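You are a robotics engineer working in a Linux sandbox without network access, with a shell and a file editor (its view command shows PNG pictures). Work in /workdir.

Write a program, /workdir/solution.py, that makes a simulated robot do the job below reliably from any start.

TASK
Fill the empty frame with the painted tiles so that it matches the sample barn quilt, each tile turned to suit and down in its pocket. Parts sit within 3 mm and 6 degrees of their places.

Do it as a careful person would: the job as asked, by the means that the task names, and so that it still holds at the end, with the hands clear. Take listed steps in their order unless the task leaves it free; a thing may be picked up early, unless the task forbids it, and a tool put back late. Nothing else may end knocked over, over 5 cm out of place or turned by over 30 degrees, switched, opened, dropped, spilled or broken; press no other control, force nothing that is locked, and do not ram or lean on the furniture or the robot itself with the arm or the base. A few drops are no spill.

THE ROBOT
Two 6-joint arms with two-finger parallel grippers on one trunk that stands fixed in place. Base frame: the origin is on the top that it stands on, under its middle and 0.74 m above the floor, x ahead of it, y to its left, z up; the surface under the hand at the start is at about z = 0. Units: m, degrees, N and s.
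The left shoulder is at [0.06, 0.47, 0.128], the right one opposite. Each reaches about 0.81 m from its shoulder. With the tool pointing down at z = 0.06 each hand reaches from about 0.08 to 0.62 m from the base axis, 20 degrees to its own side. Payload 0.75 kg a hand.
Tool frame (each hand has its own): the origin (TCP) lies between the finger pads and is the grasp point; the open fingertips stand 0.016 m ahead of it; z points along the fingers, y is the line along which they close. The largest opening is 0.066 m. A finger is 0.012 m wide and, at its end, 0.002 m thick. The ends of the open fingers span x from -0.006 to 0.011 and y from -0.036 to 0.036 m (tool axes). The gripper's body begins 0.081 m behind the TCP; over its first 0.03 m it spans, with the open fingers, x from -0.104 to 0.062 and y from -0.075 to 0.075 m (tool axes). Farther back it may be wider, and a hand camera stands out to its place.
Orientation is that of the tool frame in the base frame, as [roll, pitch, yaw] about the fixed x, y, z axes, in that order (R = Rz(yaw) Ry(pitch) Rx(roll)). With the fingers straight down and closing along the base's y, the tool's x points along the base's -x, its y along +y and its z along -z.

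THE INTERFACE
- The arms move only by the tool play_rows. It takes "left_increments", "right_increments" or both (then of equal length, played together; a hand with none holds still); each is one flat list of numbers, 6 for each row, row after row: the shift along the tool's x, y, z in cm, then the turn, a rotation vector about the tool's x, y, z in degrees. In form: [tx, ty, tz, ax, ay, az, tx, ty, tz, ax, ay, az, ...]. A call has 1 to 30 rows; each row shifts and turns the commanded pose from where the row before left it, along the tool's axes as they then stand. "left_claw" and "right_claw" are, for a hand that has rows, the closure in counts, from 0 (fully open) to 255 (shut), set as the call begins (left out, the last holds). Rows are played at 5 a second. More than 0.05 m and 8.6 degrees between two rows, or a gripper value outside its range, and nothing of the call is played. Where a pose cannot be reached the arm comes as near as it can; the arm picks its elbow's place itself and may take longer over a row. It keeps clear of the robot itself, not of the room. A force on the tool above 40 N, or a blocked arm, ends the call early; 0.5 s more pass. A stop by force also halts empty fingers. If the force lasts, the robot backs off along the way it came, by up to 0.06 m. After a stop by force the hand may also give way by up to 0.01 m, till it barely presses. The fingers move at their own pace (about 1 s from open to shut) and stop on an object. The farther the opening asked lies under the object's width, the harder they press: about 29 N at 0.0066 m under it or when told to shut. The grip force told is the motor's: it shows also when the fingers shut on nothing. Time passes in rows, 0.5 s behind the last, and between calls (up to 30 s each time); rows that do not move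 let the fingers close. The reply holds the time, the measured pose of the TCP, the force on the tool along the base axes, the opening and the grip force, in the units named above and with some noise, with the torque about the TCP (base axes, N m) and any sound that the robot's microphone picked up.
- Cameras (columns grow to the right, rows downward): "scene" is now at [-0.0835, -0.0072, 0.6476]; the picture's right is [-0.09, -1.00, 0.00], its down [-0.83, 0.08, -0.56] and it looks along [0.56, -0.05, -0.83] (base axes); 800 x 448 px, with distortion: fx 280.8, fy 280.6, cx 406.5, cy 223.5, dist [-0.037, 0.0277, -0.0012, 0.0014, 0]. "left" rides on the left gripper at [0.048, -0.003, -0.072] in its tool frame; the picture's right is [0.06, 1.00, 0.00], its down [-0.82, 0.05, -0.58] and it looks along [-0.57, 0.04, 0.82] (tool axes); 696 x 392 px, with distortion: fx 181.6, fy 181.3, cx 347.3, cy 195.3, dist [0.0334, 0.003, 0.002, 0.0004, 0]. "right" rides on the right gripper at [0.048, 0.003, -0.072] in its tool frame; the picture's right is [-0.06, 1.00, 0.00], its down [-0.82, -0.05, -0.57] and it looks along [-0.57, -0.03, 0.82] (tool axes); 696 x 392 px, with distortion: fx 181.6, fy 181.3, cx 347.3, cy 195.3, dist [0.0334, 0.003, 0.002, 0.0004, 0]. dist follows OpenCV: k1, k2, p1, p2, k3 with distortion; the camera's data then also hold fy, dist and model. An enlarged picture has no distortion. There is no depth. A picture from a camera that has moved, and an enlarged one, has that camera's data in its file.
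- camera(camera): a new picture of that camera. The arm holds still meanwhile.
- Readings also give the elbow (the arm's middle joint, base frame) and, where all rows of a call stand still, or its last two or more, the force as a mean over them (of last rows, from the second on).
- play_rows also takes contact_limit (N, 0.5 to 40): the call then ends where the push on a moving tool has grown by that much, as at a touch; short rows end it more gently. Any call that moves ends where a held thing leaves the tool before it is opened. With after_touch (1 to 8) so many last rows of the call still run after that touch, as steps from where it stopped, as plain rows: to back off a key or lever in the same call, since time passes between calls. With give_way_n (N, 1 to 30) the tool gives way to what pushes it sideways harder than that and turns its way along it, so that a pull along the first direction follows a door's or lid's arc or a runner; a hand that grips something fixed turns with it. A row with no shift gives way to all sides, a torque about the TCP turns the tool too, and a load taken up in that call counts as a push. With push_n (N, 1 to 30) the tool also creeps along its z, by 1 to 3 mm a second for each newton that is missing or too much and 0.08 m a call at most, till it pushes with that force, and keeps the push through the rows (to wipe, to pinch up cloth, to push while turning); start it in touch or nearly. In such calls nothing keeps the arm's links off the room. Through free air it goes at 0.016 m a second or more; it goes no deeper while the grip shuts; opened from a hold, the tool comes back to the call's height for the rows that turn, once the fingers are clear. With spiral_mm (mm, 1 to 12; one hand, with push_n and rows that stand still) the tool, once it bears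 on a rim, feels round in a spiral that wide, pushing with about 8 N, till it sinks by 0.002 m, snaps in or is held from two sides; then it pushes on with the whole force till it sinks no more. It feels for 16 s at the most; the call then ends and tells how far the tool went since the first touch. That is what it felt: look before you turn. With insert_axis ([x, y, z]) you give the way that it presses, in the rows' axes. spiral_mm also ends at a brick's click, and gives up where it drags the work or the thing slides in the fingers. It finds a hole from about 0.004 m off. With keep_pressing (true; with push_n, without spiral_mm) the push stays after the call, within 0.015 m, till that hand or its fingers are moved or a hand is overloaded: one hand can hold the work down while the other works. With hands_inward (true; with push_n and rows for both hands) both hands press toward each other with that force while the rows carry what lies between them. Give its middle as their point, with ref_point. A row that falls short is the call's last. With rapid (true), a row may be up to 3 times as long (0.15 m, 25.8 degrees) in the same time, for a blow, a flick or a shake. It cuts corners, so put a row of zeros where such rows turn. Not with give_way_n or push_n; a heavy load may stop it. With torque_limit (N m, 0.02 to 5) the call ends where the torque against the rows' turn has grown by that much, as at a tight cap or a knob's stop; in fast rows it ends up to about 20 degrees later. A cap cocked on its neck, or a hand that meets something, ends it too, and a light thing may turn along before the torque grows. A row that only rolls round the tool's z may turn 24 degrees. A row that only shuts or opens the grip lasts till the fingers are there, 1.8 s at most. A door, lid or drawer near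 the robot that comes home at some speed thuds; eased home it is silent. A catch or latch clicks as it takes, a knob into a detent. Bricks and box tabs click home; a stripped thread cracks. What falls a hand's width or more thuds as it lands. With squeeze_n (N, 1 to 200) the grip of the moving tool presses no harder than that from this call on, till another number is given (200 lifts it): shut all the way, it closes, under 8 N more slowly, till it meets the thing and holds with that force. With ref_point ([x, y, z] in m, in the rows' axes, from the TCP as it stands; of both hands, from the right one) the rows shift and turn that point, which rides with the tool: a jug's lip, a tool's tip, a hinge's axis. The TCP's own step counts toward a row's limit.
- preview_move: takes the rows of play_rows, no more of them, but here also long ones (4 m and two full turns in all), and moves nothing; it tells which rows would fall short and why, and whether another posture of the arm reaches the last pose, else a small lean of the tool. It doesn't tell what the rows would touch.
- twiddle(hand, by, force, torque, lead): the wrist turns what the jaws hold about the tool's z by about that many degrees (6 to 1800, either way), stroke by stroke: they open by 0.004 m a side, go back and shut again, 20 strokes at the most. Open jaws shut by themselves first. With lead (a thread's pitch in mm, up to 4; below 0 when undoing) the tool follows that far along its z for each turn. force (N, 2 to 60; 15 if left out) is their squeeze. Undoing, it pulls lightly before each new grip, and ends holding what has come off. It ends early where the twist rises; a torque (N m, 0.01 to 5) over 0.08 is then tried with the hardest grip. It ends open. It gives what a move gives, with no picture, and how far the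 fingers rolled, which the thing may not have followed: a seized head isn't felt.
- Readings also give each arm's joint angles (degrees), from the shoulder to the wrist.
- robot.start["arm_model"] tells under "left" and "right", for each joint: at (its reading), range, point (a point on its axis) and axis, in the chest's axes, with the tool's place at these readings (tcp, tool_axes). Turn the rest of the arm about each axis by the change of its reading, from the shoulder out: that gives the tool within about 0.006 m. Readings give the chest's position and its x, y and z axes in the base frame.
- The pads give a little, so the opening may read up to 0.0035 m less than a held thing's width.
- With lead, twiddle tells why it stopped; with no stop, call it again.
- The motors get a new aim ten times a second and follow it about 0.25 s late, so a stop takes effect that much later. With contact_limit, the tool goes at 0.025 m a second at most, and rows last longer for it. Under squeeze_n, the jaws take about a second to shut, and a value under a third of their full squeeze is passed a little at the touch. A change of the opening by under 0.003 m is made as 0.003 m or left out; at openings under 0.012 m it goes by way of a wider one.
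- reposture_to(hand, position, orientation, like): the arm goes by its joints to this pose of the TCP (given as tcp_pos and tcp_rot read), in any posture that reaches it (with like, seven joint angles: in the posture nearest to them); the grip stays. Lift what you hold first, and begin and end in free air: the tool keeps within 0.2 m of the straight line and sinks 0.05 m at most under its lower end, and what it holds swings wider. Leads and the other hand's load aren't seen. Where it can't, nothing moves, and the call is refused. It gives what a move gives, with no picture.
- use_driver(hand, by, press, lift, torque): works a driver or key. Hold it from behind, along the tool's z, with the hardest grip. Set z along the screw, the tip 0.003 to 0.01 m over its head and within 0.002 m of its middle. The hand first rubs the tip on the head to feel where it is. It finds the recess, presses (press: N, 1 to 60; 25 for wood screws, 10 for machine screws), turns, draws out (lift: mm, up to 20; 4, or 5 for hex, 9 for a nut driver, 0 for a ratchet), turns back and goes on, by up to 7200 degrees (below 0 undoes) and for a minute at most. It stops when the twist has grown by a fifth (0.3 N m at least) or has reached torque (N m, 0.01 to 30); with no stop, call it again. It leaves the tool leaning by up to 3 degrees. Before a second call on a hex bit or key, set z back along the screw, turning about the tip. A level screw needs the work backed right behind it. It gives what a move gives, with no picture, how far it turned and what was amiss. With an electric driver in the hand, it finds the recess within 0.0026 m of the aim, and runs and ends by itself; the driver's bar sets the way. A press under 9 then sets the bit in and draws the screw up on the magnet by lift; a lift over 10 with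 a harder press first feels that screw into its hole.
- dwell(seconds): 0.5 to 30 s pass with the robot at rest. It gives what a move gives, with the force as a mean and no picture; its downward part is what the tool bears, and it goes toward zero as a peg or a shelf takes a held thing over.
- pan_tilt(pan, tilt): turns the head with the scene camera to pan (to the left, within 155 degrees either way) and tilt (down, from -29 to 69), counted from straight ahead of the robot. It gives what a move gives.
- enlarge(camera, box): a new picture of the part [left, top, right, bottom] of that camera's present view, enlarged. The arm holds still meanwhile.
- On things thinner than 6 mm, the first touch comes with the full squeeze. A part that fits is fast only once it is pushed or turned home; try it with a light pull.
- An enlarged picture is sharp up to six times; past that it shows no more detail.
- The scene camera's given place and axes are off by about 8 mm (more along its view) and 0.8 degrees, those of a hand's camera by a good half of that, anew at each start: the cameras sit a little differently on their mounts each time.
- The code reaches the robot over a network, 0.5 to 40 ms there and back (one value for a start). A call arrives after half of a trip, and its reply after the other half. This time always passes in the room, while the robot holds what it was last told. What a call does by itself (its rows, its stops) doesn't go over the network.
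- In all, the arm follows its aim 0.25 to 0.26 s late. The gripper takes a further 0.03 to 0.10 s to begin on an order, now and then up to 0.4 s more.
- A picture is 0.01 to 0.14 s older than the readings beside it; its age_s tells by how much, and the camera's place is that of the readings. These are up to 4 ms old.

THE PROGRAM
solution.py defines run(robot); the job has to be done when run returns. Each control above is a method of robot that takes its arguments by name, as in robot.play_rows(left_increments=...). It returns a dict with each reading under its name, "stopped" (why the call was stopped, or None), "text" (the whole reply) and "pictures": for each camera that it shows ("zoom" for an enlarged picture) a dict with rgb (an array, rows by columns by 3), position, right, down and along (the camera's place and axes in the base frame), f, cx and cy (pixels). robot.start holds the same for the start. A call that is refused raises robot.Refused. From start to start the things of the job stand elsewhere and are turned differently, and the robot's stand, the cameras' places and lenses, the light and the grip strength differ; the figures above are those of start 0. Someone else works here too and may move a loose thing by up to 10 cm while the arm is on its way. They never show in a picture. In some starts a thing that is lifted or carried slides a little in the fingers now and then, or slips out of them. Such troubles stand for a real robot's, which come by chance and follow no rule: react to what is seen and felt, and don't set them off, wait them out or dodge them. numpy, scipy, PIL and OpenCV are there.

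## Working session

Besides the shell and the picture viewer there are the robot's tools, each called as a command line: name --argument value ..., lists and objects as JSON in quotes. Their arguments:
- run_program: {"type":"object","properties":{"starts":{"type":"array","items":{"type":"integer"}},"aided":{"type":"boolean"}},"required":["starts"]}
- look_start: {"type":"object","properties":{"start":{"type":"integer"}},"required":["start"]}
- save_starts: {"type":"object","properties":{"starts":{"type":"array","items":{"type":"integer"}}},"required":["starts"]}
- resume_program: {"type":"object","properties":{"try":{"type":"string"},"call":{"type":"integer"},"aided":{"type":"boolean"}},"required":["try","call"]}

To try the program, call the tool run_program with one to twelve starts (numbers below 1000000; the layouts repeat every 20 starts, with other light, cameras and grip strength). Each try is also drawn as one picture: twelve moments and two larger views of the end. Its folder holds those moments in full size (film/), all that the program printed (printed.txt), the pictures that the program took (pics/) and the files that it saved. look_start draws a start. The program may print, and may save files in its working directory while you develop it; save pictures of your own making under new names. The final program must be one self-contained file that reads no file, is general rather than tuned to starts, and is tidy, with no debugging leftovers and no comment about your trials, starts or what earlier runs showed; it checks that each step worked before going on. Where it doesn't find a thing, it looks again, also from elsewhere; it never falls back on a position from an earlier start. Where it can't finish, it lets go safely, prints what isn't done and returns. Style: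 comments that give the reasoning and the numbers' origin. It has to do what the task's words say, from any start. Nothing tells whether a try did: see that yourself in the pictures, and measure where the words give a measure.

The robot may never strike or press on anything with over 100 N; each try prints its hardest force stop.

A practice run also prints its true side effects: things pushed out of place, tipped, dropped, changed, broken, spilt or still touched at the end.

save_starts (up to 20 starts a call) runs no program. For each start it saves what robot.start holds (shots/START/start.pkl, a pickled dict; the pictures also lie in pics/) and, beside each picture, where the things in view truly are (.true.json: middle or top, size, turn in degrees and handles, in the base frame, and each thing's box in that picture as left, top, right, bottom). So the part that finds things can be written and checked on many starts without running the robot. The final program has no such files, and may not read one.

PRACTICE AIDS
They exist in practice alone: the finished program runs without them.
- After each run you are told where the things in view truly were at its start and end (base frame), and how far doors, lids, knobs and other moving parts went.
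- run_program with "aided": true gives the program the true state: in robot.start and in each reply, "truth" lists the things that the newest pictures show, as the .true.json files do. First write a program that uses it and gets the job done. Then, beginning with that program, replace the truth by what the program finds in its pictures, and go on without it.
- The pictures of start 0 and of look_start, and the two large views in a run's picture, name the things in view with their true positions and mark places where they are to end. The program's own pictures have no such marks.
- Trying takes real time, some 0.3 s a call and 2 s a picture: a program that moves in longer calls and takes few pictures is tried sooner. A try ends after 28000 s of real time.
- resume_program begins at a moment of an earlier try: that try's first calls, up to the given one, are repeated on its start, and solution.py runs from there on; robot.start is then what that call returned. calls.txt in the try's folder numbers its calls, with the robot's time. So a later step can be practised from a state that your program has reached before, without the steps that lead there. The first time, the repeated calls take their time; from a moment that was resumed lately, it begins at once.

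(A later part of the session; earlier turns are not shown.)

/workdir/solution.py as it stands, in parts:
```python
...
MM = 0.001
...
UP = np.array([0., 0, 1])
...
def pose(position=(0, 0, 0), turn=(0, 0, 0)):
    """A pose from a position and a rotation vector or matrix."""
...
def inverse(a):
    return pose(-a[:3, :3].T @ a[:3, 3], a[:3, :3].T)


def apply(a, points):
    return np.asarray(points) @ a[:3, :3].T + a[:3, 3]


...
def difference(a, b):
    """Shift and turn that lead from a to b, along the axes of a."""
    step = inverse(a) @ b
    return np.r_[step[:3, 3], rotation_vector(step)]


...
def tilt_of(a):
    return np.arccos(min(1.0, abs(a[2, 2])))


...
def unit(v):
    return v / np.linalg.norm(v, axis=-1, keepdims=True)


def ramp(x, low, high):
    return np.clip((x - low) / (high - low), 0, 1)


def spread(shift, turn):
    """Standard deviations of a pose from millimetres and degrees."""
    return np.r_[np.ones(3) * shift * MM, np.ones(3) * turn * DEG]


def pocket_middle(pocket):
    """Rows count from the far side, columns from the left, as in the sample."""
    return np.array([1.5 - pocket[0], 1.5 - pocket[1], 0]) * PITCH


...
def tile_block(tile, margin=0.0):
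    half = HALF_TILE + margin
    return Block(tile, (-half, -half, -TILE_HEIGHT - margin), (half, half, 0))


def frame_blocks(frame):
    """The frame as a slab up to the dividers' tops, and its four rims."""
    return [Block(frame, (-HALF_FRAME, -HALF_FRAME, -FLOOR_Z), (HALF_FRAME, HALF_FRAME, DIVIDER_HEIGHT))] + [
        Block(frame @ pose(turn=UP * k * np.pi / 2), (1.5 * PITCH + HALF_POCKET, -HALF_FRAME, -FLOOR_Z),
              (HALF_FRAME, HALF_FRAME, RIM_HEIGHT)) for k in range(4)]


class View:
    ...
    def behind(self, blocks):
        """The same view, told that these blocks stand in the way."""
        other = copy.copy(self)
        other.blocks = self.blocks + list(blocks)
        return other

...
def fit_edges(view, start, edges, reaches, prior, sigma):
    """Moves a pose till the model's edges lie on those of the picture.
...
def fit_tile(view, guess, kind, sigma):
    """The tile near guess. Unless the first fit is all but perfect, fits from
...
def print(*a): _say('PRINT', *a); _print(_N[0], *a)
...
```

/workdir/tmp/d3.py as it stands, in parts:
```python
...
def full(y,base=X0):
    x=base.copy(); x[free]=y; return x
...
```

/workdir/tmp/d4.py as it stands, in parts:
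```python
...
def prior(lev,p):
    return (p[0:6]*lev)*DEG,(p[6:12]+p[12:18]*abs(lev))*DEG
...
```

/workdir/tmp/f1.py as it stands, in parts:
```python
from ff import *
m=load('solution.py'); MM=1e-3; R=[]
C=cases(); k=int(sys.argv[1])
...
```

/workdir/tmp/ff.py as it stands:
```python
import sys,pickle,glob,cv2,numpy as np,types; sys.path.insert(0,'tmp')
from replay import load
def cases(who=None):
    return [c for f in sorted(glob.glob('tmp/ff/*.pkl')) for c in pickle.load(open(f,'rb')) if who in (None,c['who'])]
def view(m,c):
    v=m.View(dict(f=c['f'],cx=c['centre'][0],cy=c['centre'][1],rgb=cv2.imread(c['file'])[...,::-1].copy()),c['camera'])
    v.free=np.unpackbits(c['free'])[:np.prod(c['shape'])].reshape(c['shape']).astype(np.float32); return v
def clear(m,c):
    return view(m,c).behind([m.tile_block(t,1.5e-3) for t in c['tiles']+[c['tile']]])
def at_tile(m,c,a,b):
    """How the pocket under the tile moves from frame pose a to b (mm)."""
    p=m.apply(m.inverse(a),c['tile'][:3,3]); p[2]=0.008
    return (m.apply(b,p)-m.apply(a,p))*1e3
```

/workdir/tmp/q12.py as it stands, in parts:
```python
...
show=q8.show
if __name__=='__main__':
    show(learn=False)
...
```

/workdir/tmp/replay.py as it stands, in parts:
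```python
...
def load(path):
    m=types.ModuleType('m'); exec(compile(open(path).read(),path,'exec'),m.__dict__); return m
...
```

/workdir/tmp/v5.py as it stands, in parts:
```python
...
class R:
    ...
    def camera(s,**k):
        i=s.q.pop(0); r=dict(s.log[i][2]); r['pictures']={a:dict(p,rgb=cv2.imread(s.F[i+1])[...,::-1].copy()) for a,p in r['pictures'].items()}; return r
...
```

```bash
cd /workdir && cat > tmp/f2.py <<'E'
from ff import *
m=load('solution.py'); MM=1e-3; pat=pickle.load(open('tmp/pattern.pkl','rb')); out=[]
for c in cases('confirm'):
    loc=m.apply(m.inverse(c['frame']),c['tile'][:3,3]); p=tuple(int(x) for x in np.round(1.5-loc[:2]/m.PITCH))
    tiles=[t for t in c['tiles'] if np.linalg.norm(t[:2,3]-c['tile'][:2,3])>0.01]
    v=view(m,c).behind([m.tile_block(t) for t in tiles]+m.frame_blocks(c['fit']))
    seat=c['fit']@m.pose(m.pocket_middle(p)+m.UP*m.TILE_HEIGHT,m.UP*pat[p][1])
    r=max([m.fit_tile(v,g,pat[p][0],m.spread(5,8)) for g in (seat,c['tile'])],key=lambda f:f.share)
    if r.share>0.85 and m.tilt_of(r.pose)<2.5*m.DEG: out.append(dict(c,tiles=tiles,pocket=p,ref=r.pose))
pickle.dump(out,open('tmp/ffref.pkl','wb')); print(len(out))
E
python tmp/f2.py
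cat > tmp/f3.py <<'E'
from ff import *
import itertools
from multiprocessing import Pool
m=load('solution.py'); MM=1e-3; UP=m.UP; ramp=m.ramp
np.set_printoptions(precision=2,suppress=True,linewidth=200)
def seats(c):
    L=[m.inverse(c['frame'])@t for t in c['tiles']]
    return [t for t in L if abs(t[2,3]-0.018)<1e-5 and np.abs(t[:2,3]).max()<0.07]
def make(S,diag=True,crest=False,strong=0,yellow=False):
    marks=np.linspace(-0.75,0.75,8)[:,None]*[0.02,-0.02,0]+UP*0.05*MM
    def edges(view,frame):
        points,along,out,top=m.FRAME_LINES
        facing=((m.apply(m.inverse(frame),view.camera[:3,3])-points)*out).sum(1)>0
        keep=facing!=top; P=[points[keep]];A=[along[keep]];I=[-out[keep]];K=[np.zeros(keep.sum())]
        if crest:
            k=facing&top; P+=[points[k]];A+=[along[k]];I+=[out[k]];K+=[np.full(k.sum(),2)]
        for s in S if diag else []:
            P+=[m.apply(s,marks)];A+=[np.tile(m.unit(s[:3,0]-s[:3,1]),(8,1))];I+=[np.tile(s[:3,0],(8,1))];K+=[np.ones(8)]
        K=np.concatenate(K)
        def rate(inside,outside,index):
            wall,ground=inside[...,:2].mean(-1),outside[...,:2].mean(-1)
            r=ramp((ground-wall)/(ground+10),0.05,0.45)
            if strong: r=r*ramp(ground-wall,0,strong)
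            if yellow: r=r*np.where(K[index,None]==2,1,ramp((outside[...,1]-outside[...,2])/(outside[...,0]+10),0.05,0.2))
            return np.where(K[index,None]==1,ramp(np.linalg.norm(outside-inside,axis=-1),20,70),r)
        return np.vstack(P),np.vstack(A),np.vstack(I),rate
    return edges
def old(v,c,prior): return m.fit_edges(v,prior,m.frame_edges,(3,2,1,0.7),prior,m.spread(1.0,0.35))
def multi(v,c,prior,sig=1.5,pen=1.5,reaches=(2,1.5,1,0.7),step=2.5,n=1,rot=0.35,**k):
    e=make(seats(c),**k); best=None
    for s in itertools.product(np.arange(-n,n+1)*step*MM,repeat=2):
        r=m.fit_edges(v,prior@m.pose((*s,0)),e,reaches,prior,m.spread(sig,rot))
        sc=r.count-(np.linalg.norm(m.difference(prior,r.pose)[:3])/(pen*MM))**2
        if best is None or sc>best[0]: best=sc,r
    return best[1]
V=eval('dict(%s)'%sys.argv[1]) if __name__=='__main__' else {}
def one(a):
    i,c=a; v=clear(m,c); rng=np.random.default_rng(i); prior=c['frame']@m.pose(rng.normal(0,1,3)*MM*(1.2,1.2,.6))
    o=[]
    for k,kw in V.items():
        r=old(v,c,prior) if kw is None else multi(v,c,prior,**kw)
        o.append(np.r_[(m.apply(m.inverse(r.pose),c['ref'][:3,3])-m.pocket_middle(c['pocket'])-UP*0.018)*1e3,r.count,r.share])
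    return o
if __name__=='__main__':
    cv2.setNumThreads(1); C=pickle.load(open('tmp/ffref.pkl','rb'))
    R=np.array(Pool(2).map(one,list(enumerate(C))))
    for j,k in enumerate(V):
        E=R[:,j]; e=np.abs(E[:,:2]).max(1); print('%-8s'%k,'mean',E[:,:3].mean(0),'sd',E[:,:3].std(0),'xy>1.2:',(e>1.2).sum(),'>1.8:',(e>1.8).sum(),'z>1.5:',(np.abs(E[:,2])>1.5).sum(),'count',np.percentile(E[:,3],[2,50]),'share',np.percentile(E[:,4],[2,50]))
    for i in np.flatnonzero(np.abs(R[:,-1,:3]).max(1)>1.6): print(C[i]['run'],C[i]['call'],C[i]['pocket'],R[i,-1])
E
export OMP_NUM_THREADS=1 OPENBLAS_NUM_THREADS=1; time python tmp/f3.py "old=None, multi=dict(diag=False), d1=dict(n=0,reaches=(3,2,1,.7)), diag=dict(), crest=dict(crest=True), strong=dict(strong=40), yel=dict(yellow=True)"
```

```text
350
old      mean [-0.15  0.06  0.07] sd [0.94 0.91 0.59] xy>1.2: 47 >1.8: 38 z>1.5: 12 count [12. 65.] share [0.41 0.85]
multi    mean [-0.02 -0.03  0.07] sd [0.7  0.54 0.51] xy>1.2: 17 >1.8: 16 z>1.5: 5 count [14.98 68.  ] share [0.6  0.87]
d1       mean [-0.09  0.08 -0.05] sd [0.79 0.77 0.56] xy>1.2: 25 >1.8: 20 z>1.5: 9 count [15.98 79.5 ] share [0.41 0.83]
diag     mean [-0.09  0.   -0.1 ] sd [0.63 0.45 0.49] xy>1.2: 8 >1.8: 6 z>1.5: 4 count [31.92 86.  ] share [0.56 0.84]
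crest    mean [-0.11 -0.02 -0.18] sd [0.61 0.44 0.46] xy>1.2: 7 >1.8: 6 z>1.5: 4 count [ 27. 102.] share [0.51 0.75]
strong   mean [-0.08  0.03 -0.07] sd [0.65 0.61 0.57] xy>1.2: 9 >1.8: 9 z>1.5: 5 count [26.96 80.  ] share [0.52 0.8 ]
yel      mean [-0.08  0.   -0.1 ] sd [0.64 0.46 0.49] xy>1.2: 7 >1.8: 7 z>1.5: 5 count [27.98 85.5 ] share [0.56 0.84]
runs/012_start26 222 (1, 2) [ 2.78 -0.61  0.05 73.    0.63]
runs/012_start3 242 (1, 0) [  2.21   0.31   0.02 102.     0.74]
runs/012_start3 379 (2, 2) [ 0.09  1.04 -1.61 78.    0.56]
runs/012_start31 127 (1, 0) [  2.8    0.5   -0.02 104.     0.81]
runs/012_start31 339 (3, 3) [ 2.88  2.29 -0.92 27.    0.41]
runs/014_start34 341 (3, 2) [-4.81  2.39  2.02 17.    0.34]
runs/014_start34 358 (3, 3) [-4.48  0.35  1.66  9.    0.45]
runs/014_start35 737 (1, 2) [-3.02 -0.1  -1.39 38.    0.38]
real	1m34.387s
user	3m6.026s
sys	0m0.660s
```

```bash
cd /workdir && cat build.sh && wc -l src/*.py && cat src/a_head.py src/b_vision.py
```

```text
#!/bin/sh
cd /workdir
if [ "$1" = final ]; then cat src/a_head.py src/b_vision.py src/c_arm.py src/d_job.py > solution.py
else cat src/a_head.py src/b_vision.py src/c_arm.py src/d_job.py src/z_dev.py > solution.py; fi
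python -c "import ast;ast.parse(open('solution.py').read())"
  117 src/a_head.py
  457 src/b_vision.py
  382 src/c_arm.py
  580 src/d_job.py
   67 src/z_dev.py
 1603 total
"""Copy the sample barn quilt into the empty frame, tile by tile.

The head camera reads the sample and finds the frame and the loose tiles. The
arms are too soft and their readings too far off (a centimetre, some degrees)
for pockets with half a millimetre of play, so each arm is calibrated against
the frame, and every grip and every insertion is aimed by the hand's camera.

Poses are 4 x 4 matrices in the base frame; lengths are in metres and angles in
radians unless a name or a comment says otherwise.
"""
import contextlib
import copy
import itertools

import cv2
import numpy as np
from scipy.optimize import linear_sum_assignment
from scipy.spatial.transform import Rotation

MM = 0.001
DEG = np.pi / 180

# Sizes of the parts, measured in calibrated close-up pictures. A tile's own
# frame lies in the middle of its top, with the corner of its key colour (the
# one that is not cream or yellow) towards +x, +y. The quilt frame's own frame
# lies in the middle of its floor, x pointing away from the robot.
HALF_TILE = 20 * MM
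TILE_HEIGHT = 18 * MM
PITCH = 44 * MM
HALF_POCKET = 20.5 * MM
DIVIDER_HEIGHT = 8.1 * MM
RIM_HEIGHT = 11.5 * MM
WALL_FOOT = 1.7 * MM        # where the dark walls seem to begin, over a seated tile's foot
HALF_FRAME = 101.3 * MM
BOARD_Z = 9 * MM
FLOOR_Z = 15 * MM
# The fingers are wedges; measured from their silhouettes in the hand cameras.
TIP_HALF_WIDTH = 5.3 * MM
WIDENING = 0.167
THICKENING = 0.49
POCKETS = list(itertools.product(range(4), repeat=2))
SIDES = np.array([[1., 0, 0], [0, 1, 0], [-1, 0, 0], [0, -1, 0]])
UP = np.array([0., 0, 1])


# ------------------------------------------------------------------ geometry

def pose(position=(0, 0, 0), turn=(0, 0, 0)):
    """A pose from a position and a rotation vector or matrix."""
    turn = np.asarray(turn, float)
    result = np.eye(4)
    result[:3, :3] = turn if turn.ndim == 2 else cv2.Rodrigues(turn)[0]
    result[:3, 3] = position
    return result


def inverse(a):
    return pose(-a[:3, :3].T @ a[:3, 3], a[:3, :3].T)


def apply(a, points):
    return np.asarray(points) @ a[:3, :3].T + a[:3, 3]


def shifted(a, shift):
    """The pose moved along the base axes."""
    return pose(shift) @ a


def rotation_vector(matrix):
    return Rotation.from_matrix(matrix[:3, :3]).as_rotvec()


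def difference(a, b):
    """Shift and turn that lead from a to b, along the axes of a."""
    step = inverse(a) @ b
    return np.r_[step[:3, 3], rotation_vector(step)]


def twist(a, b):
    """Shift and turn that lead from a to b, along the base axes."""
    return np.r_[b[:3, 3] - a[:3, 3], rotation_vector(b @ inverse(a))]


def stepped(a, step):
    return a @ pose(step[:3], step[3:])


def yaw_of(a):
    return np.arctan2(a[1, 0] - a[0, 1], a[0, 0] + a[1, 1])


def tilt_of(a):
    return np.arccos(min(1.0, abs(a[2, 2])))


def wrapped(angle):
    return (angle + np.pi) % (2 * np.pi) - np.pi


def unit(v):
    return v / np.linalg.norm(v, axis=-1, keepdims=True)


def ramp(x, low, high):
    return np.clip((x - low) / (high - low), 0, 1)


def spread(shift, turn):
    """Standard deviations of a pose from millimetres and degrees."""
    return np.r_[np.ones(3) * shift * MM, np.ones(3) * turn * DEG]


def pocket_middle(pocket):
    """Rows count from the far side, columns from the left, as in the sample."""
    return np.array([1.5 - pocket[0], 1.5 - pocket[1], 0]) * PITCH


# -------------------------------------------------------------------- vision

# Hue (middle, half width, degrees) and least saturation of the key colours,
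# wide enough for lit tops, shaded sides and the cameras' colour casts.
KEY_COLOURS = {"red": (-1, 13, 0.5), "teal": (172, 25, 0.28),
               "blue": (224, 22, 0.3), "pink": (316, 32, 0.08)}
CELL = 2 * MM               # grain of the rectified pictures used for searching
SAMPLE_SLOPE = 72 * DEG     # of the easel, from the level


def camera_pose(picture):
    u, _, v = np.linalg.svd(np.column_stack(
        [picture["right"], picture["down"], picture["along"]]))
    return pose(picture["position"], u @ v)


class Block:
    """A box between two corners in its own frame: an obstacle to sight or hand."""

    def __init__(self, placed, low, high):
        self.into = inverse(placed)
        self.low, self.high = np.array(low, float), np.array(high, float)

    def crossed(self, eye, points):
        eye = apply(self.into, eye)
        rays = apply(self.into, points) - eye + 1e-12
        first, second = (self.low - eye) / rays, (self.high - eye) / rays
        enters, leaves = np.minimum(first, second).max(-1), np.maximum(first, second).min(-1)
        return (enters < leaves) & (enters < 1) & (leaves > 0)

    def distance(self, points):
        """Negative inside."""
        local = apply(self.into, points)
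        out = np.maximum(self.low - local, local - self.high)
        return np.linalg.norm(np.maximum(out, 0), axis=-1) + np.minimum(out.max(-1), 0)


def tile_block(tile, margin=0.0):
    half = HALF_TILE + margin
    return Block(tile, (-half, -half, -TILE_HEIGHT - margin), (half, half, 0))


def frame_blocks(frame):
    """The frame as a slab up to the dividers' tops, and its four rims."""
    return [Block(frame, (-HALF_FRAME, -HALF_FRAME, -FLOOR_Z), (HALF_FRAME, HALF_FRAME, DIVIDER_HEIGHT))] + [
        Block(frame @ pose(turn=UP * k * np.pi / 2), (1.5 * PITCH + HALF_POCKET, -HALF_FRAME, -FLOOR_Z),
              (HALF_FRAME, HALF_FRAME, RIM_HEIGHT)) for k in range(4)]


class View:
    """An undistorted picture with the best known pose of its camera."""

    def __init__(self, picture, camera):
        self.camera = camera
        self.f = picture["f"]
        self.centre = np.array([picture["cx"], picture["cy"]])
        self.rgb = cv2.GaussianBlur(picture["rgb"].astype(np.float32), (0, 0), 0.7)
        self.free = np.ones(self.rgb.shape[:2], np.float32)
        self.free[:3] = self.free[-3:] = self.free[:, :3] = self.free[:, -3:] = 0
        self.blocks = []

    def behind(self, blocks):
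        """The same view, told that these blocks stand in the way."""
        other = copy.copy(self)
        other.blocks = self.blocks + list(blocks)
        return other

    def project(self, points):
        local = apply(inverse(self.camera), points)
        return self.f * local[..., :2] / np.maximum(local[..., 2:], MM) + self.centre

    def pixels_per_metre(self, points):
        return self.f / np.maximum(apply(inverse(self.camera), points)[..., 2], MM)

    @staticmethod
    def sample(image, pixels):
        """The image at an (n, m, 2) array of pixels; zero outside."""
        return cv2.remap(image, pixels.astype(np.float32), None, cv2.INTER_LINEAR)

    def sees(self, points):
        seen = self.sample(self.free, self.project(points)[None])[0] > 0.99
        for block in self.blocks:
            seen &= ~block.crossed(self.camera[:3, 3], points)
        return seen

    def hide(self, points, margin=3):
        """Marks what lies behind the convex hull of the points as unseen."""
        hull = cv2.convexHull(np.clip(self.project(points), -2e4, 2e4).astype(np.int32))
        cv2.fillConvexPoly(self.free, hull, 0)
        cv2.polylines(self.free, [hull], True, 0, 2 * margin)

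    def rectify(self, plane, half):
        """Colours and visibility on a patch of a plane, and the patch's points."""
        x, y = np.meshgrid(*[np.arange(-h, h + CELL / 2, CELL) for h in half])
        points = np.dstack([x, y, 0 * x])
        pixels = self.project(apply(plane, points))
        blur = 0.3 * CELL * self.pixels_per_metre(plane[:3, 3])
        smooth = cv2.GaussianBlur(self.rgb, (0, 0), float(np.clip(blur, 0.3, 3)))
        return self.sample(smooth, pixels), self.sample(self.free, pixels) > 0.5, points


def key_paint(rgb, kind):
    """How much each pixel looks like the key colour of that kind, 0 to 1."""
    hue, saturation, value = cv2.split(cv2.cvtColor(rgb / np.float32(255), cv2.COLOR_RGB2HSV))
    middle, width, least = KEY_COLOURS[kind]
    off = np.abs((hue - middle + 180) % 360 - 180)
    return (ramp(off, 1.15 * width, 0.85 * width) * ramp(value, 0.12, 0.2)
            * ramp(saturation, 0.8 * least, 1.2 * least))


def light_paint(rgb, kind):
    """Grows with the yellowness (pink tiles) or whiteness (others) of a colour."""
    if kind == "pink":
        return np.maximum(rgb[..., :2].min(-1) - rgb[..., 2], 0)
    return rgb.min(-1)


def turned_grid(half, yaw):
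    """Coordinates of a template's cells in a frame turned by yaw."""
    count = int(half / CELL)
    x, y = np.meshgrid(*[np.arange(-count, count + 1) * CELL] * 2)
    return x * np.cos(yaw) + y * np.sin(yaw), y * np.cos(yaw) - x * np.sin(yaw)


def correlate(image, weights):
    return cv2.filter2D(image.astype(np.float32), -1, weights.astype(np.float32),
                        borderType=cv2.BORDER_CONSTANT)


def tile_scores(rgb, seen, kind, yaws, lone=True):
    """For each yaw, a map of how well a tile's top fits there (1 is perfect)."""
    key = key_paint(rgb, kind) * seen
    # The light half is told from table and board by being the lightest thing near.
    light = light_paint(rgb, kind)
    lightest = cv2.dilate(cv2.blur(light, (3, 3)), np.ones((25, 25)))
    light = ramp(light / np.maximum(lightest, 60), 0.65, 0.85) * seen * (1 - key)
    maps = []
    for yaw in yaws:
        x, y = turned_grid(0.036, yaw)
        size = np.maximum(abs(x), abs(y))
        first = (size < HALF_TILE) & (x + y > MM)
        second = (size < HALF_TILE) & (x + y < -MM)
        ring = (size > HALF_TILE + MM) & (size < HALF_TILE + 6 * MM) & lone
        area = first.sum() + second.sum()
        maps.append(correlate(key, (first - 1.0 * second - 0.25 * ring) / area)
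                    + correlate(light, (second - 1.0 * first - 0.5 * ring) / area))
    return np.array(maps)


def spot_tiles(view, kind, middle, half, least=0.45):
    """Rough poses of the tiles of one kind whose tops lie about level with middle."""
    plane = pose(middle)
    rgb, seen, points = view.rectify(plane, np.add(half, 0.03))
    yaws = np.arange(0, 360, 12) * DEG
    scores = tile_scores(rgb, seen, kind, yaws)
    best = scores.max(0) * np.all(np.abs(points[..., :2]) <= half, axis=-1)
    found = []
    while best.max() > least:
        at = np.unravel_index(best.argmax(), best.shape)
        tile = plane @ pose(points[at], UP * yaws[scores[:, at[0], at[1]].argmax()])
        if painted_as(view, tile, kind):
            found.append(tile)
        best[np.linalg.norm(points - points[at], axis=-1) < 0.025] = 0
    return found


def spot_frame(view, middle, half, yaws, heights=(0,)):
    """Rough pose of the empty frame: light pockets within dark bars."""
    best = (-np.inf, None)
    for height in heights:
        plane = shifted(middle, UP * (height + DIVIDER_HEIGHT))
        rgb, seen, points = view.rectify(plane, np.add(half, 0.12))
        level = np.log(rgb[..., 1] + 10) * seen
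        around = cv2.blur(level, (21, 21)) / (cv2.blur(seen * 1.0, (21, 21)) + 1e-6)
        contrast = np.clip(level - around, -0.5, 0.3) * seen
        near = np.all(np.abs(points[..., :2]) <= half, axis=-1)
        for yaw in yaws:
            x, y = turned_grid(0.145, yaw)
            size = np.maximum(abs(x), abs(y))
            to_bar = np.minimum(*[abs((v + PITCH / 2) % PITCH - PITCH / 2) for v in (x, y)])
            dark = (size < HALF_FRAME) & ((size > 2 * PITCH - MM) | (to_bar < 2.5 * MM))
            light = (size < 2 * PITCH) & (to_bar > 5 * MM)
            score = correlate(contrast, light / light.sum() - dark / dark.sum()) * near
            at = np.unravel_index(score.argmax(), score.shape)
            if score[at] > best[0]:
                best = score[at], plane @ pose(points[at] - UP * DIVIDER_HEIGHT, UP * yaw)
    return best[1]


class Fit:
    """A fitted pose, the share of the expected edges that were met, and the
    information (inverse covariance) that the picture gave about it."""

    def __init__(self, fitted, share, count, information):
        self.pose, self.share, self.count, self.information = fitted, share, count, information


def locate_edges(view, placed, points, along, inward, reach, rate):
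    """Searches across model edges for their place in the picture.

    rate(inside, outside, index) says how much a pair of colours looks like the
    edge. Returns the indices met, their pixels, the normals, and how many
    points were in view.
    """
    world = apply(placed, points)
    pixels = view.project(world)
    tangent = unit(view.project(apply(placed, points + along * MM)) - pixels + 1e-9)
    normal = tangent[:, ::-1] * [1, -1]
    towards = view.project(apply(placed, points + inward * MM)) - pixels
    normal *= np.where((towards * normal).sum(1) > 0, -1, 1)[:, None]
    index = np.flatnonzero(view.sees(world))
    if len(index) == 0:
        return index, pixels[index], normal[index], 0
    pixels, tangent, normal = pixels[index], tangent[index], normal[index]
    limit = np.maximum(reach * view.pixels_per_metre(world[index]), 1.5)
    steps = np.arange(-np.ceil(limit.max()) - 3, np.ceil(limit.max()) + 3.1, 0.5)
    lines = pixels[:, None] + normal[:, None] * steps[:, None]
    colours = sum(view.sample(view.rgb, lines + k * tangent[:, None]) for k in (-1, 0, 1)) / 3
    # Colours are compared 1.5 px to either side, just beyond the blur of an edge.
    inside, outside, steps = colours[:, :-6], colours[:, 6:], steps[3:-3]
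    change = np.linalg.norm(colours[:, 4:-2] - colours[:, 2:-4], axis=-1)
    peak = (change >= np.roll(change, 1, 1)) & (change > np.roll(change, -1, 1))
    peak &= (np.abs(steps) <= limit[:, None]) & (view.sample(view.free, lines)[:, 3:-3] > 0.99)
    score = rate(inside, outside, index) * peak * (1 - 0.3 * (steps / limit[:, None]) ** 2)
    at = np.clip(score.argmax(1), 1, len(steps) - 2)
    row = np.arange(len(index))
    before, top, after = (change[row, at + k] for k in (-1, 0, 1))
    offset = steps[at] + 0.25 * np.clip((before - after) / (before - 2 * top + after - 1e-6), -1, 1)
    met = score[row, at] > 0.2
    return index[met], (pixels + normal * offset[:, None])[met], normal[met], len(index)


def fit_edges(view, start, edges, reaches, prior, sigma):
    """Moves a pose till the model's edges lie on those of the picture.

    edges(view, pose) gives the model's visible edge points and their rating;
    the search narrows from reach to reach (mm). The pose is held to prior
    with standard deviations sigma, along its own axes.
    """
    current, share, count, information = start, 0.0, 0, np.zeros((6, 6))
    for reach in reaches:
        points, along, inward, rate = edges(view, current)
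        index, pixels, normal, expected = locate_edges(
            view, current, points, along, inward, reach * MM, rate)
        if len(index) < 8:
            return Fit(current, 0.0, 0, np.zeros((6, 6)))
        points = points[index]
        for _ in range(4):
            local = inverse(view.camera) @ current
            x, y, z = apply(local, points).T
            error = ((view.project(apply(current, points)) - pixels) * normal).sum(1)
            slope = np.column_stack([normal, -(normal[:, 0] * x + normal[:, 1] * y) / z])
            slope = (slope * (view.f / z)[:, None]) @ local[:3, :3]
            jacobian = np.hstack([slope, np.cross(points, slope)])
            # Cauchy weights; an edge is taken as good to a pixel, since
            # neighbouring points share most of their error.
            scale = np.maximum(0.3 * reach * MM * view.f / z, 0.5)
            weight = 1 / (1 + (error / scale) ** 2)
            information = (jacobian.T * weight) @ jacobian
            pull = (jacobian.T * weight) @ error + difference(prior, current) / sigma ** 2
            current = stepped(current, -np.linalg.solve(information + np.diag(sigma ** -2.0), pull))
        count = int(np.sum(np.abs(error) < np.maximum(0.35 * MM * view.f / z, 0.8)))
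        share = count / expected
    return Fit(current, share, count, information)


def foot_corners(tile):
    return apply(tile, (SIDES + np.roll(SIDES, 1, 0)) * HALF_TILE - UP * TILE_HEIGHT)


def face_colour(view, tile, points):
    world = apply(tile, points)
    seen = view.sees(world)
    if not seen.any():
        return np.full(3, -1000.0)
    return np.median(view.sample(view.rgb, view.project(world[seen])[None])[0], axis=0)


def unlike(colours, known, shade):
    """Distance of colours from a known one whose brightness may be off by the factor shade."""
    gain = np.clip((colours * known).sum(-1) / ((known ** 2).sum(-1) + 1), 1 / shade, shade)
    return np.linalg.norm(colours - gain[..., None] * known, axis=-1)


HALF_TOP = np.array([[3, 3, 0], [13, -7, 0], [-7, 13, 0], [13, 3, 0], [3, 13, 0],
                     [13, 13, 0], [8, 8, 0], [8, -1, 0], [-1, 8, 0]]) * MM


def tile_edges(view, tile):
    """The edges of a tile that face the camera, each known by the colour within."""
    eye = apply(inverse(tile), view.camera[:3, 3])
    marks = np.linspace(-0.85, 0.85, 10)[:, None]
    key, light = [(face_colour(view, tile, half), half.mean(0)) for half in (HALF_TOP, -HALF_TOP)]
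    lines = [(marks * [HALF_TILE, -HALF_TILE, 0], unit(SIDES[0] - SIDES[1]), SIDES[0], *key)]
    for out, along, top in zip(SIDES, np.roll(SIDES, 1, 0), (key, key, light, light)):
        edge = (out + marks * along) * HALF_TILE
        lines.append((edge, along, -out, *top))
        # A side face counts once it is seen at more than a grazing 5 degrees.
        if unit(eye - out * HALF_TILE) @ out > 0.09:
            waist = edge - UP * TILE_HEIGHT / 2
            side = face_colour(view, tile, waist[2:-2]), waist.mean(0)
            lines.append((edge - UP * TILE_HEIGHT, along, UP, *side))
            for end in (along, -along):
                upright = (out + end) * HALF_TILE + (marks[1::3] - 1) * UP * TILE_HEIGHT / 2
                lines.append((upright, UP, -end, *side))
    points, along, inward, colours, middles = (
        np.vstack([np.broadcast_to(line[k], line[0].shape) for line in lines]) for k in range(5))
    # The hand's shadow often lies across a face, so its shades close to the edge
    # count as well as its middle one, and each may be a little lighter or darker.
    shades = [colours]
    for part in (0.1, 0.3):
        close = apply(tile, points + part * (middles - points))
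        shade = view.sample(view.rgb, view.project(close)[None])[0]
        same_paint = np.minimum(unlike(shade, colours, 3), unlike(colours, shade, 3)) < 15 + 30 * part
        shades.append(np.where((same_paint & view.sees(close))[:, None], shade, colours))

    def rate(inside, outside, index):
        strange = np.min([unlike(inside, shade[index, None], 1.2) for shade in shades], axis=0)
        step = np.linalg.norm(outside - inside, axis=-1)
        return ramp(step, 4, 30) / (1 + (strange / (15 + 0.25 * step)) ** 4)

    return points, along, inward, rate


def painted_as(view, tile, kind):
    """Whether the two halves of the top have the colours of that kind."""
    key, light = (face_colour(view, tile, sign * HALF_TOP) for sign in (1, -1))
    paint = key_paint(np.float32([[key, light]]).clip(0), kind)[0]
    # Either half may lie in the hand's shadow, so brightness itself does not count.
    paleness = [light_paint(colour, kind) / max(colour.max(), 45) for colour in (key, light)]
    return paint[0] > 0.4 and paint[1] < 0.4 and paleness[1] > paleness[0] + 0.1


def fit_tile(view, guess, kind, sigma):
    """The tile near guess. Unless the first fit is all but perfect, fits from
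    tilted and shifted starts compete with it."""
    ways = [np.array([np.cos(a), np.sin(a), 0]) for a in np.arange(6) * np.pi / 3]
    steps = [np.zeros(6)] + [np.r_[way * 2.5 * MM, 0, 0, 0] for way in ways[::2]] + [
        np.r_[0, 0, 0, way * 18 * DEG] for way in ways]
    best = Fit(guess, 0.0, 0, None)
    for step in steps:
        start = stepped(guess, np.clip(step, -1.5 * sigma, 1.5 * sigma))
        fit = fit_edges(view, start, tile_edges, (5, 3.5, 2.5, 1.5, 1), guess, sigma)
        if fit.share > best.share and fit.count >= 22 and painted_as(view, fit.pose, kind):
            best = fit
        if best.share > 0.95:
            break
    return best


def frame_lines():
    """Points on the top and foot edges of the frame's walls, with the way
    along the wall, the way out of it and whether it is a top edge."""
    rows = []
    for out, along in zip(SIDES, np.roll(SIDES, 1, 0)):
        for pocket, mark in itertools.product(POCKETS, (-14, -7, 0, 7, 14)):
            foot = pocket_middle(pocket) - out * HALF_POCKET + along * mark * MM
            height = RIM_HEIGHT if foot @ out < -1.5 * PITCH else DIVIDER_HEIGHT
            rows += [(foot + UP * WALL_FOOT, along, out, False), (foot + UP * height, along, out, True)]
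        for mark in np.arange(-96, 97, 6):
            rows.append((out * HALF_FRAME + along * mark * MM + UP * RIM_HEIGHT, along, out, True))
    return [np.array(column) for column in zip(*rows)]


FRAME_LINES = frame_lines()


def frame_edges(view, frame):
    """The outline of the frame's dark walls against what lies behind them."""
    points, along, out, top = FRAME_LINES
    facing = ((apply(inverse(frame), view.camera[:3, 3]) - points) * out).sum(1) > 0
    outline = facing != top

    def rate(inside, outside, _):
        wall, ground = inside[..., :2].mean(-1), outside[..., :2].mean(-1)
        return ramp((ground - wall) / (ground + 10), 0.05, 0.45)

    return points[outline], along[outline], -out[outline], rate


def finger_points(gap, side, x, thick, back):
    """Points of a finger in the frame of the fingertips. x runs from -1 to 1
    over its width, thick from 0 (pad) to 1 (outside), back from its tip."""
    x, thick, back = np.broadcast_arrays(x, thick, back)
    return np.stack([x * (TIP_HALF_WIDTH + WIDENING * back),
                     side * (gap / 2 + thick * THICKENING * back), -back], -1)


def finger_outline(gap):
    """The three edges of each finger's silhouette: tip, far pad edge, near back."""
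    marks = np.linspace(0.1, 1, 12)
    points, along, inward = [], [], []
    for side in (-1, 1):
        for line, within in ((finger_points(gap, side, 1.7 * marks - 0.95, 0, 0), -UP),
                             (finger_points(gap, side, -1, 0, marks * 0.018), SIDES[0]),
                             (finger_points(gap, side, 1, 1, marks * 0.012), -SIDES[0])):
            points.append(line)
            along += [unit(line[-1] - line[0])] * len(line)
            inward += [within] * len(line)
    return np.vstack(points), np.array(along), np.array(inward)


def fit_fingers(view, gap):
    """Where the fingertips are, for a view whose camera is given in their frame."""
    points, along, inward = finger_outline(gap)
    level = np.log(view.rgb.max(-1) + 15)
    # The cameras sit up to a centimetre off their stated place on the hand.
    shifts = np.array(list(itertools.product(np.arange(-14, 14.5), np.arange(-14, 14.5),
                                             np.arange(-14, 14.5, 2)))) * MM
    body = np.vstack([finger_points(gap, side, x, 0.3, np.array([2, 6, 10]) * MM)
                      for side in (-1, 1) for x in (-0.7, 0, 0.7)])
    across = unit(np.cross(along, points - view.camera[:3, 3]))
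    across *= np.sign((across * inward).sum(1))[:, None]
    within, beyond = (view.sample(level, view.project(shifts[:, None] + p))
                      for p in (np.vstack([points + across * MM, body]), points - across * MM))
    within[within == 0] = np.median(level)
    start = pose(shifts[(np.minimum(beyond, np.median(level)).mean(1) - within.mean(1)).argmax()])

    def rate(inside, outside, _):
        finger, ground = inside.max(-1), outside.max(-1)
        return ramp(ground - finger, 10, 60) * ramp(finger, 110, 70)

    return fit_edges(view, start, lambda *_: (points, along, inward, rate),
                     (2, 1, 0.5), start, spread(5, 0.3))


def read_sample(view):
    """The sample as {pocket: (kind, yaw)} and the pose of its face, or None.

    The sample leans on an easel behind the board. Upright planes at several
    distances are tried; the right one shows sixteen tiles at the frame's pitch.
    """
    yaws = np.arange(4) * np.pi / 2
    cells = np.round([pocket_middle(p)[:2] / CELL for p in POCKETS]).astype(int)
    best = (0, None, None)
    for distance, yaw in itertools.product(np.arange(0.52, 0.72, 0.02), np.array([-8, 0, 8]) * DEG):
        plane = pose((distance, 0, 0.13), UP * yaw) @ pose(turn=(0, -SAMPLE_SLOPE, 0))
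        rgb, seen, points = view.rectify(plane, (0.17, 0.26))
        scores = np.array([tile_scores(rgb, seen, kind, yaws, lone=False) for kind in KEY_COLOURS])
        scores = scores.reshape(-1, *seen.shape)
        likeliest = cv2.dilate(scores.max(0), np.ones((3, 3)))
        total = sum(np.roll(likeliest, (-dy, -dx), (0, 1)) for dx, dy in cells)
        y, x = np.unravel_index(total.argmax(), total.shape)
        if total[y, x] > best[0]:
            votes = [np.roll(scores, (2 - y - dy, 2 - x - dx), (1, 2))[:, :5, :5].max((1, 2))
                     for dx, dy in cells]
            best = total[y, x], np.array(votes), plane @ pose(points[y, x])
    _, votes, face = best
    if votes is None:
        return None
    ranked = np.sort(votes, axis=1)
    if ranked[:, -1].min() < 0.45 or (ranked[:, -1] - ranked[:, -2]).min() < 0.1:
        return None
    kinds = list(KEY_COLOURS)
    return {p: (kinds[v // 4], yaws[v % 4]) for p, v in zip(POCKETS, votes.argmax(1))}, face
```

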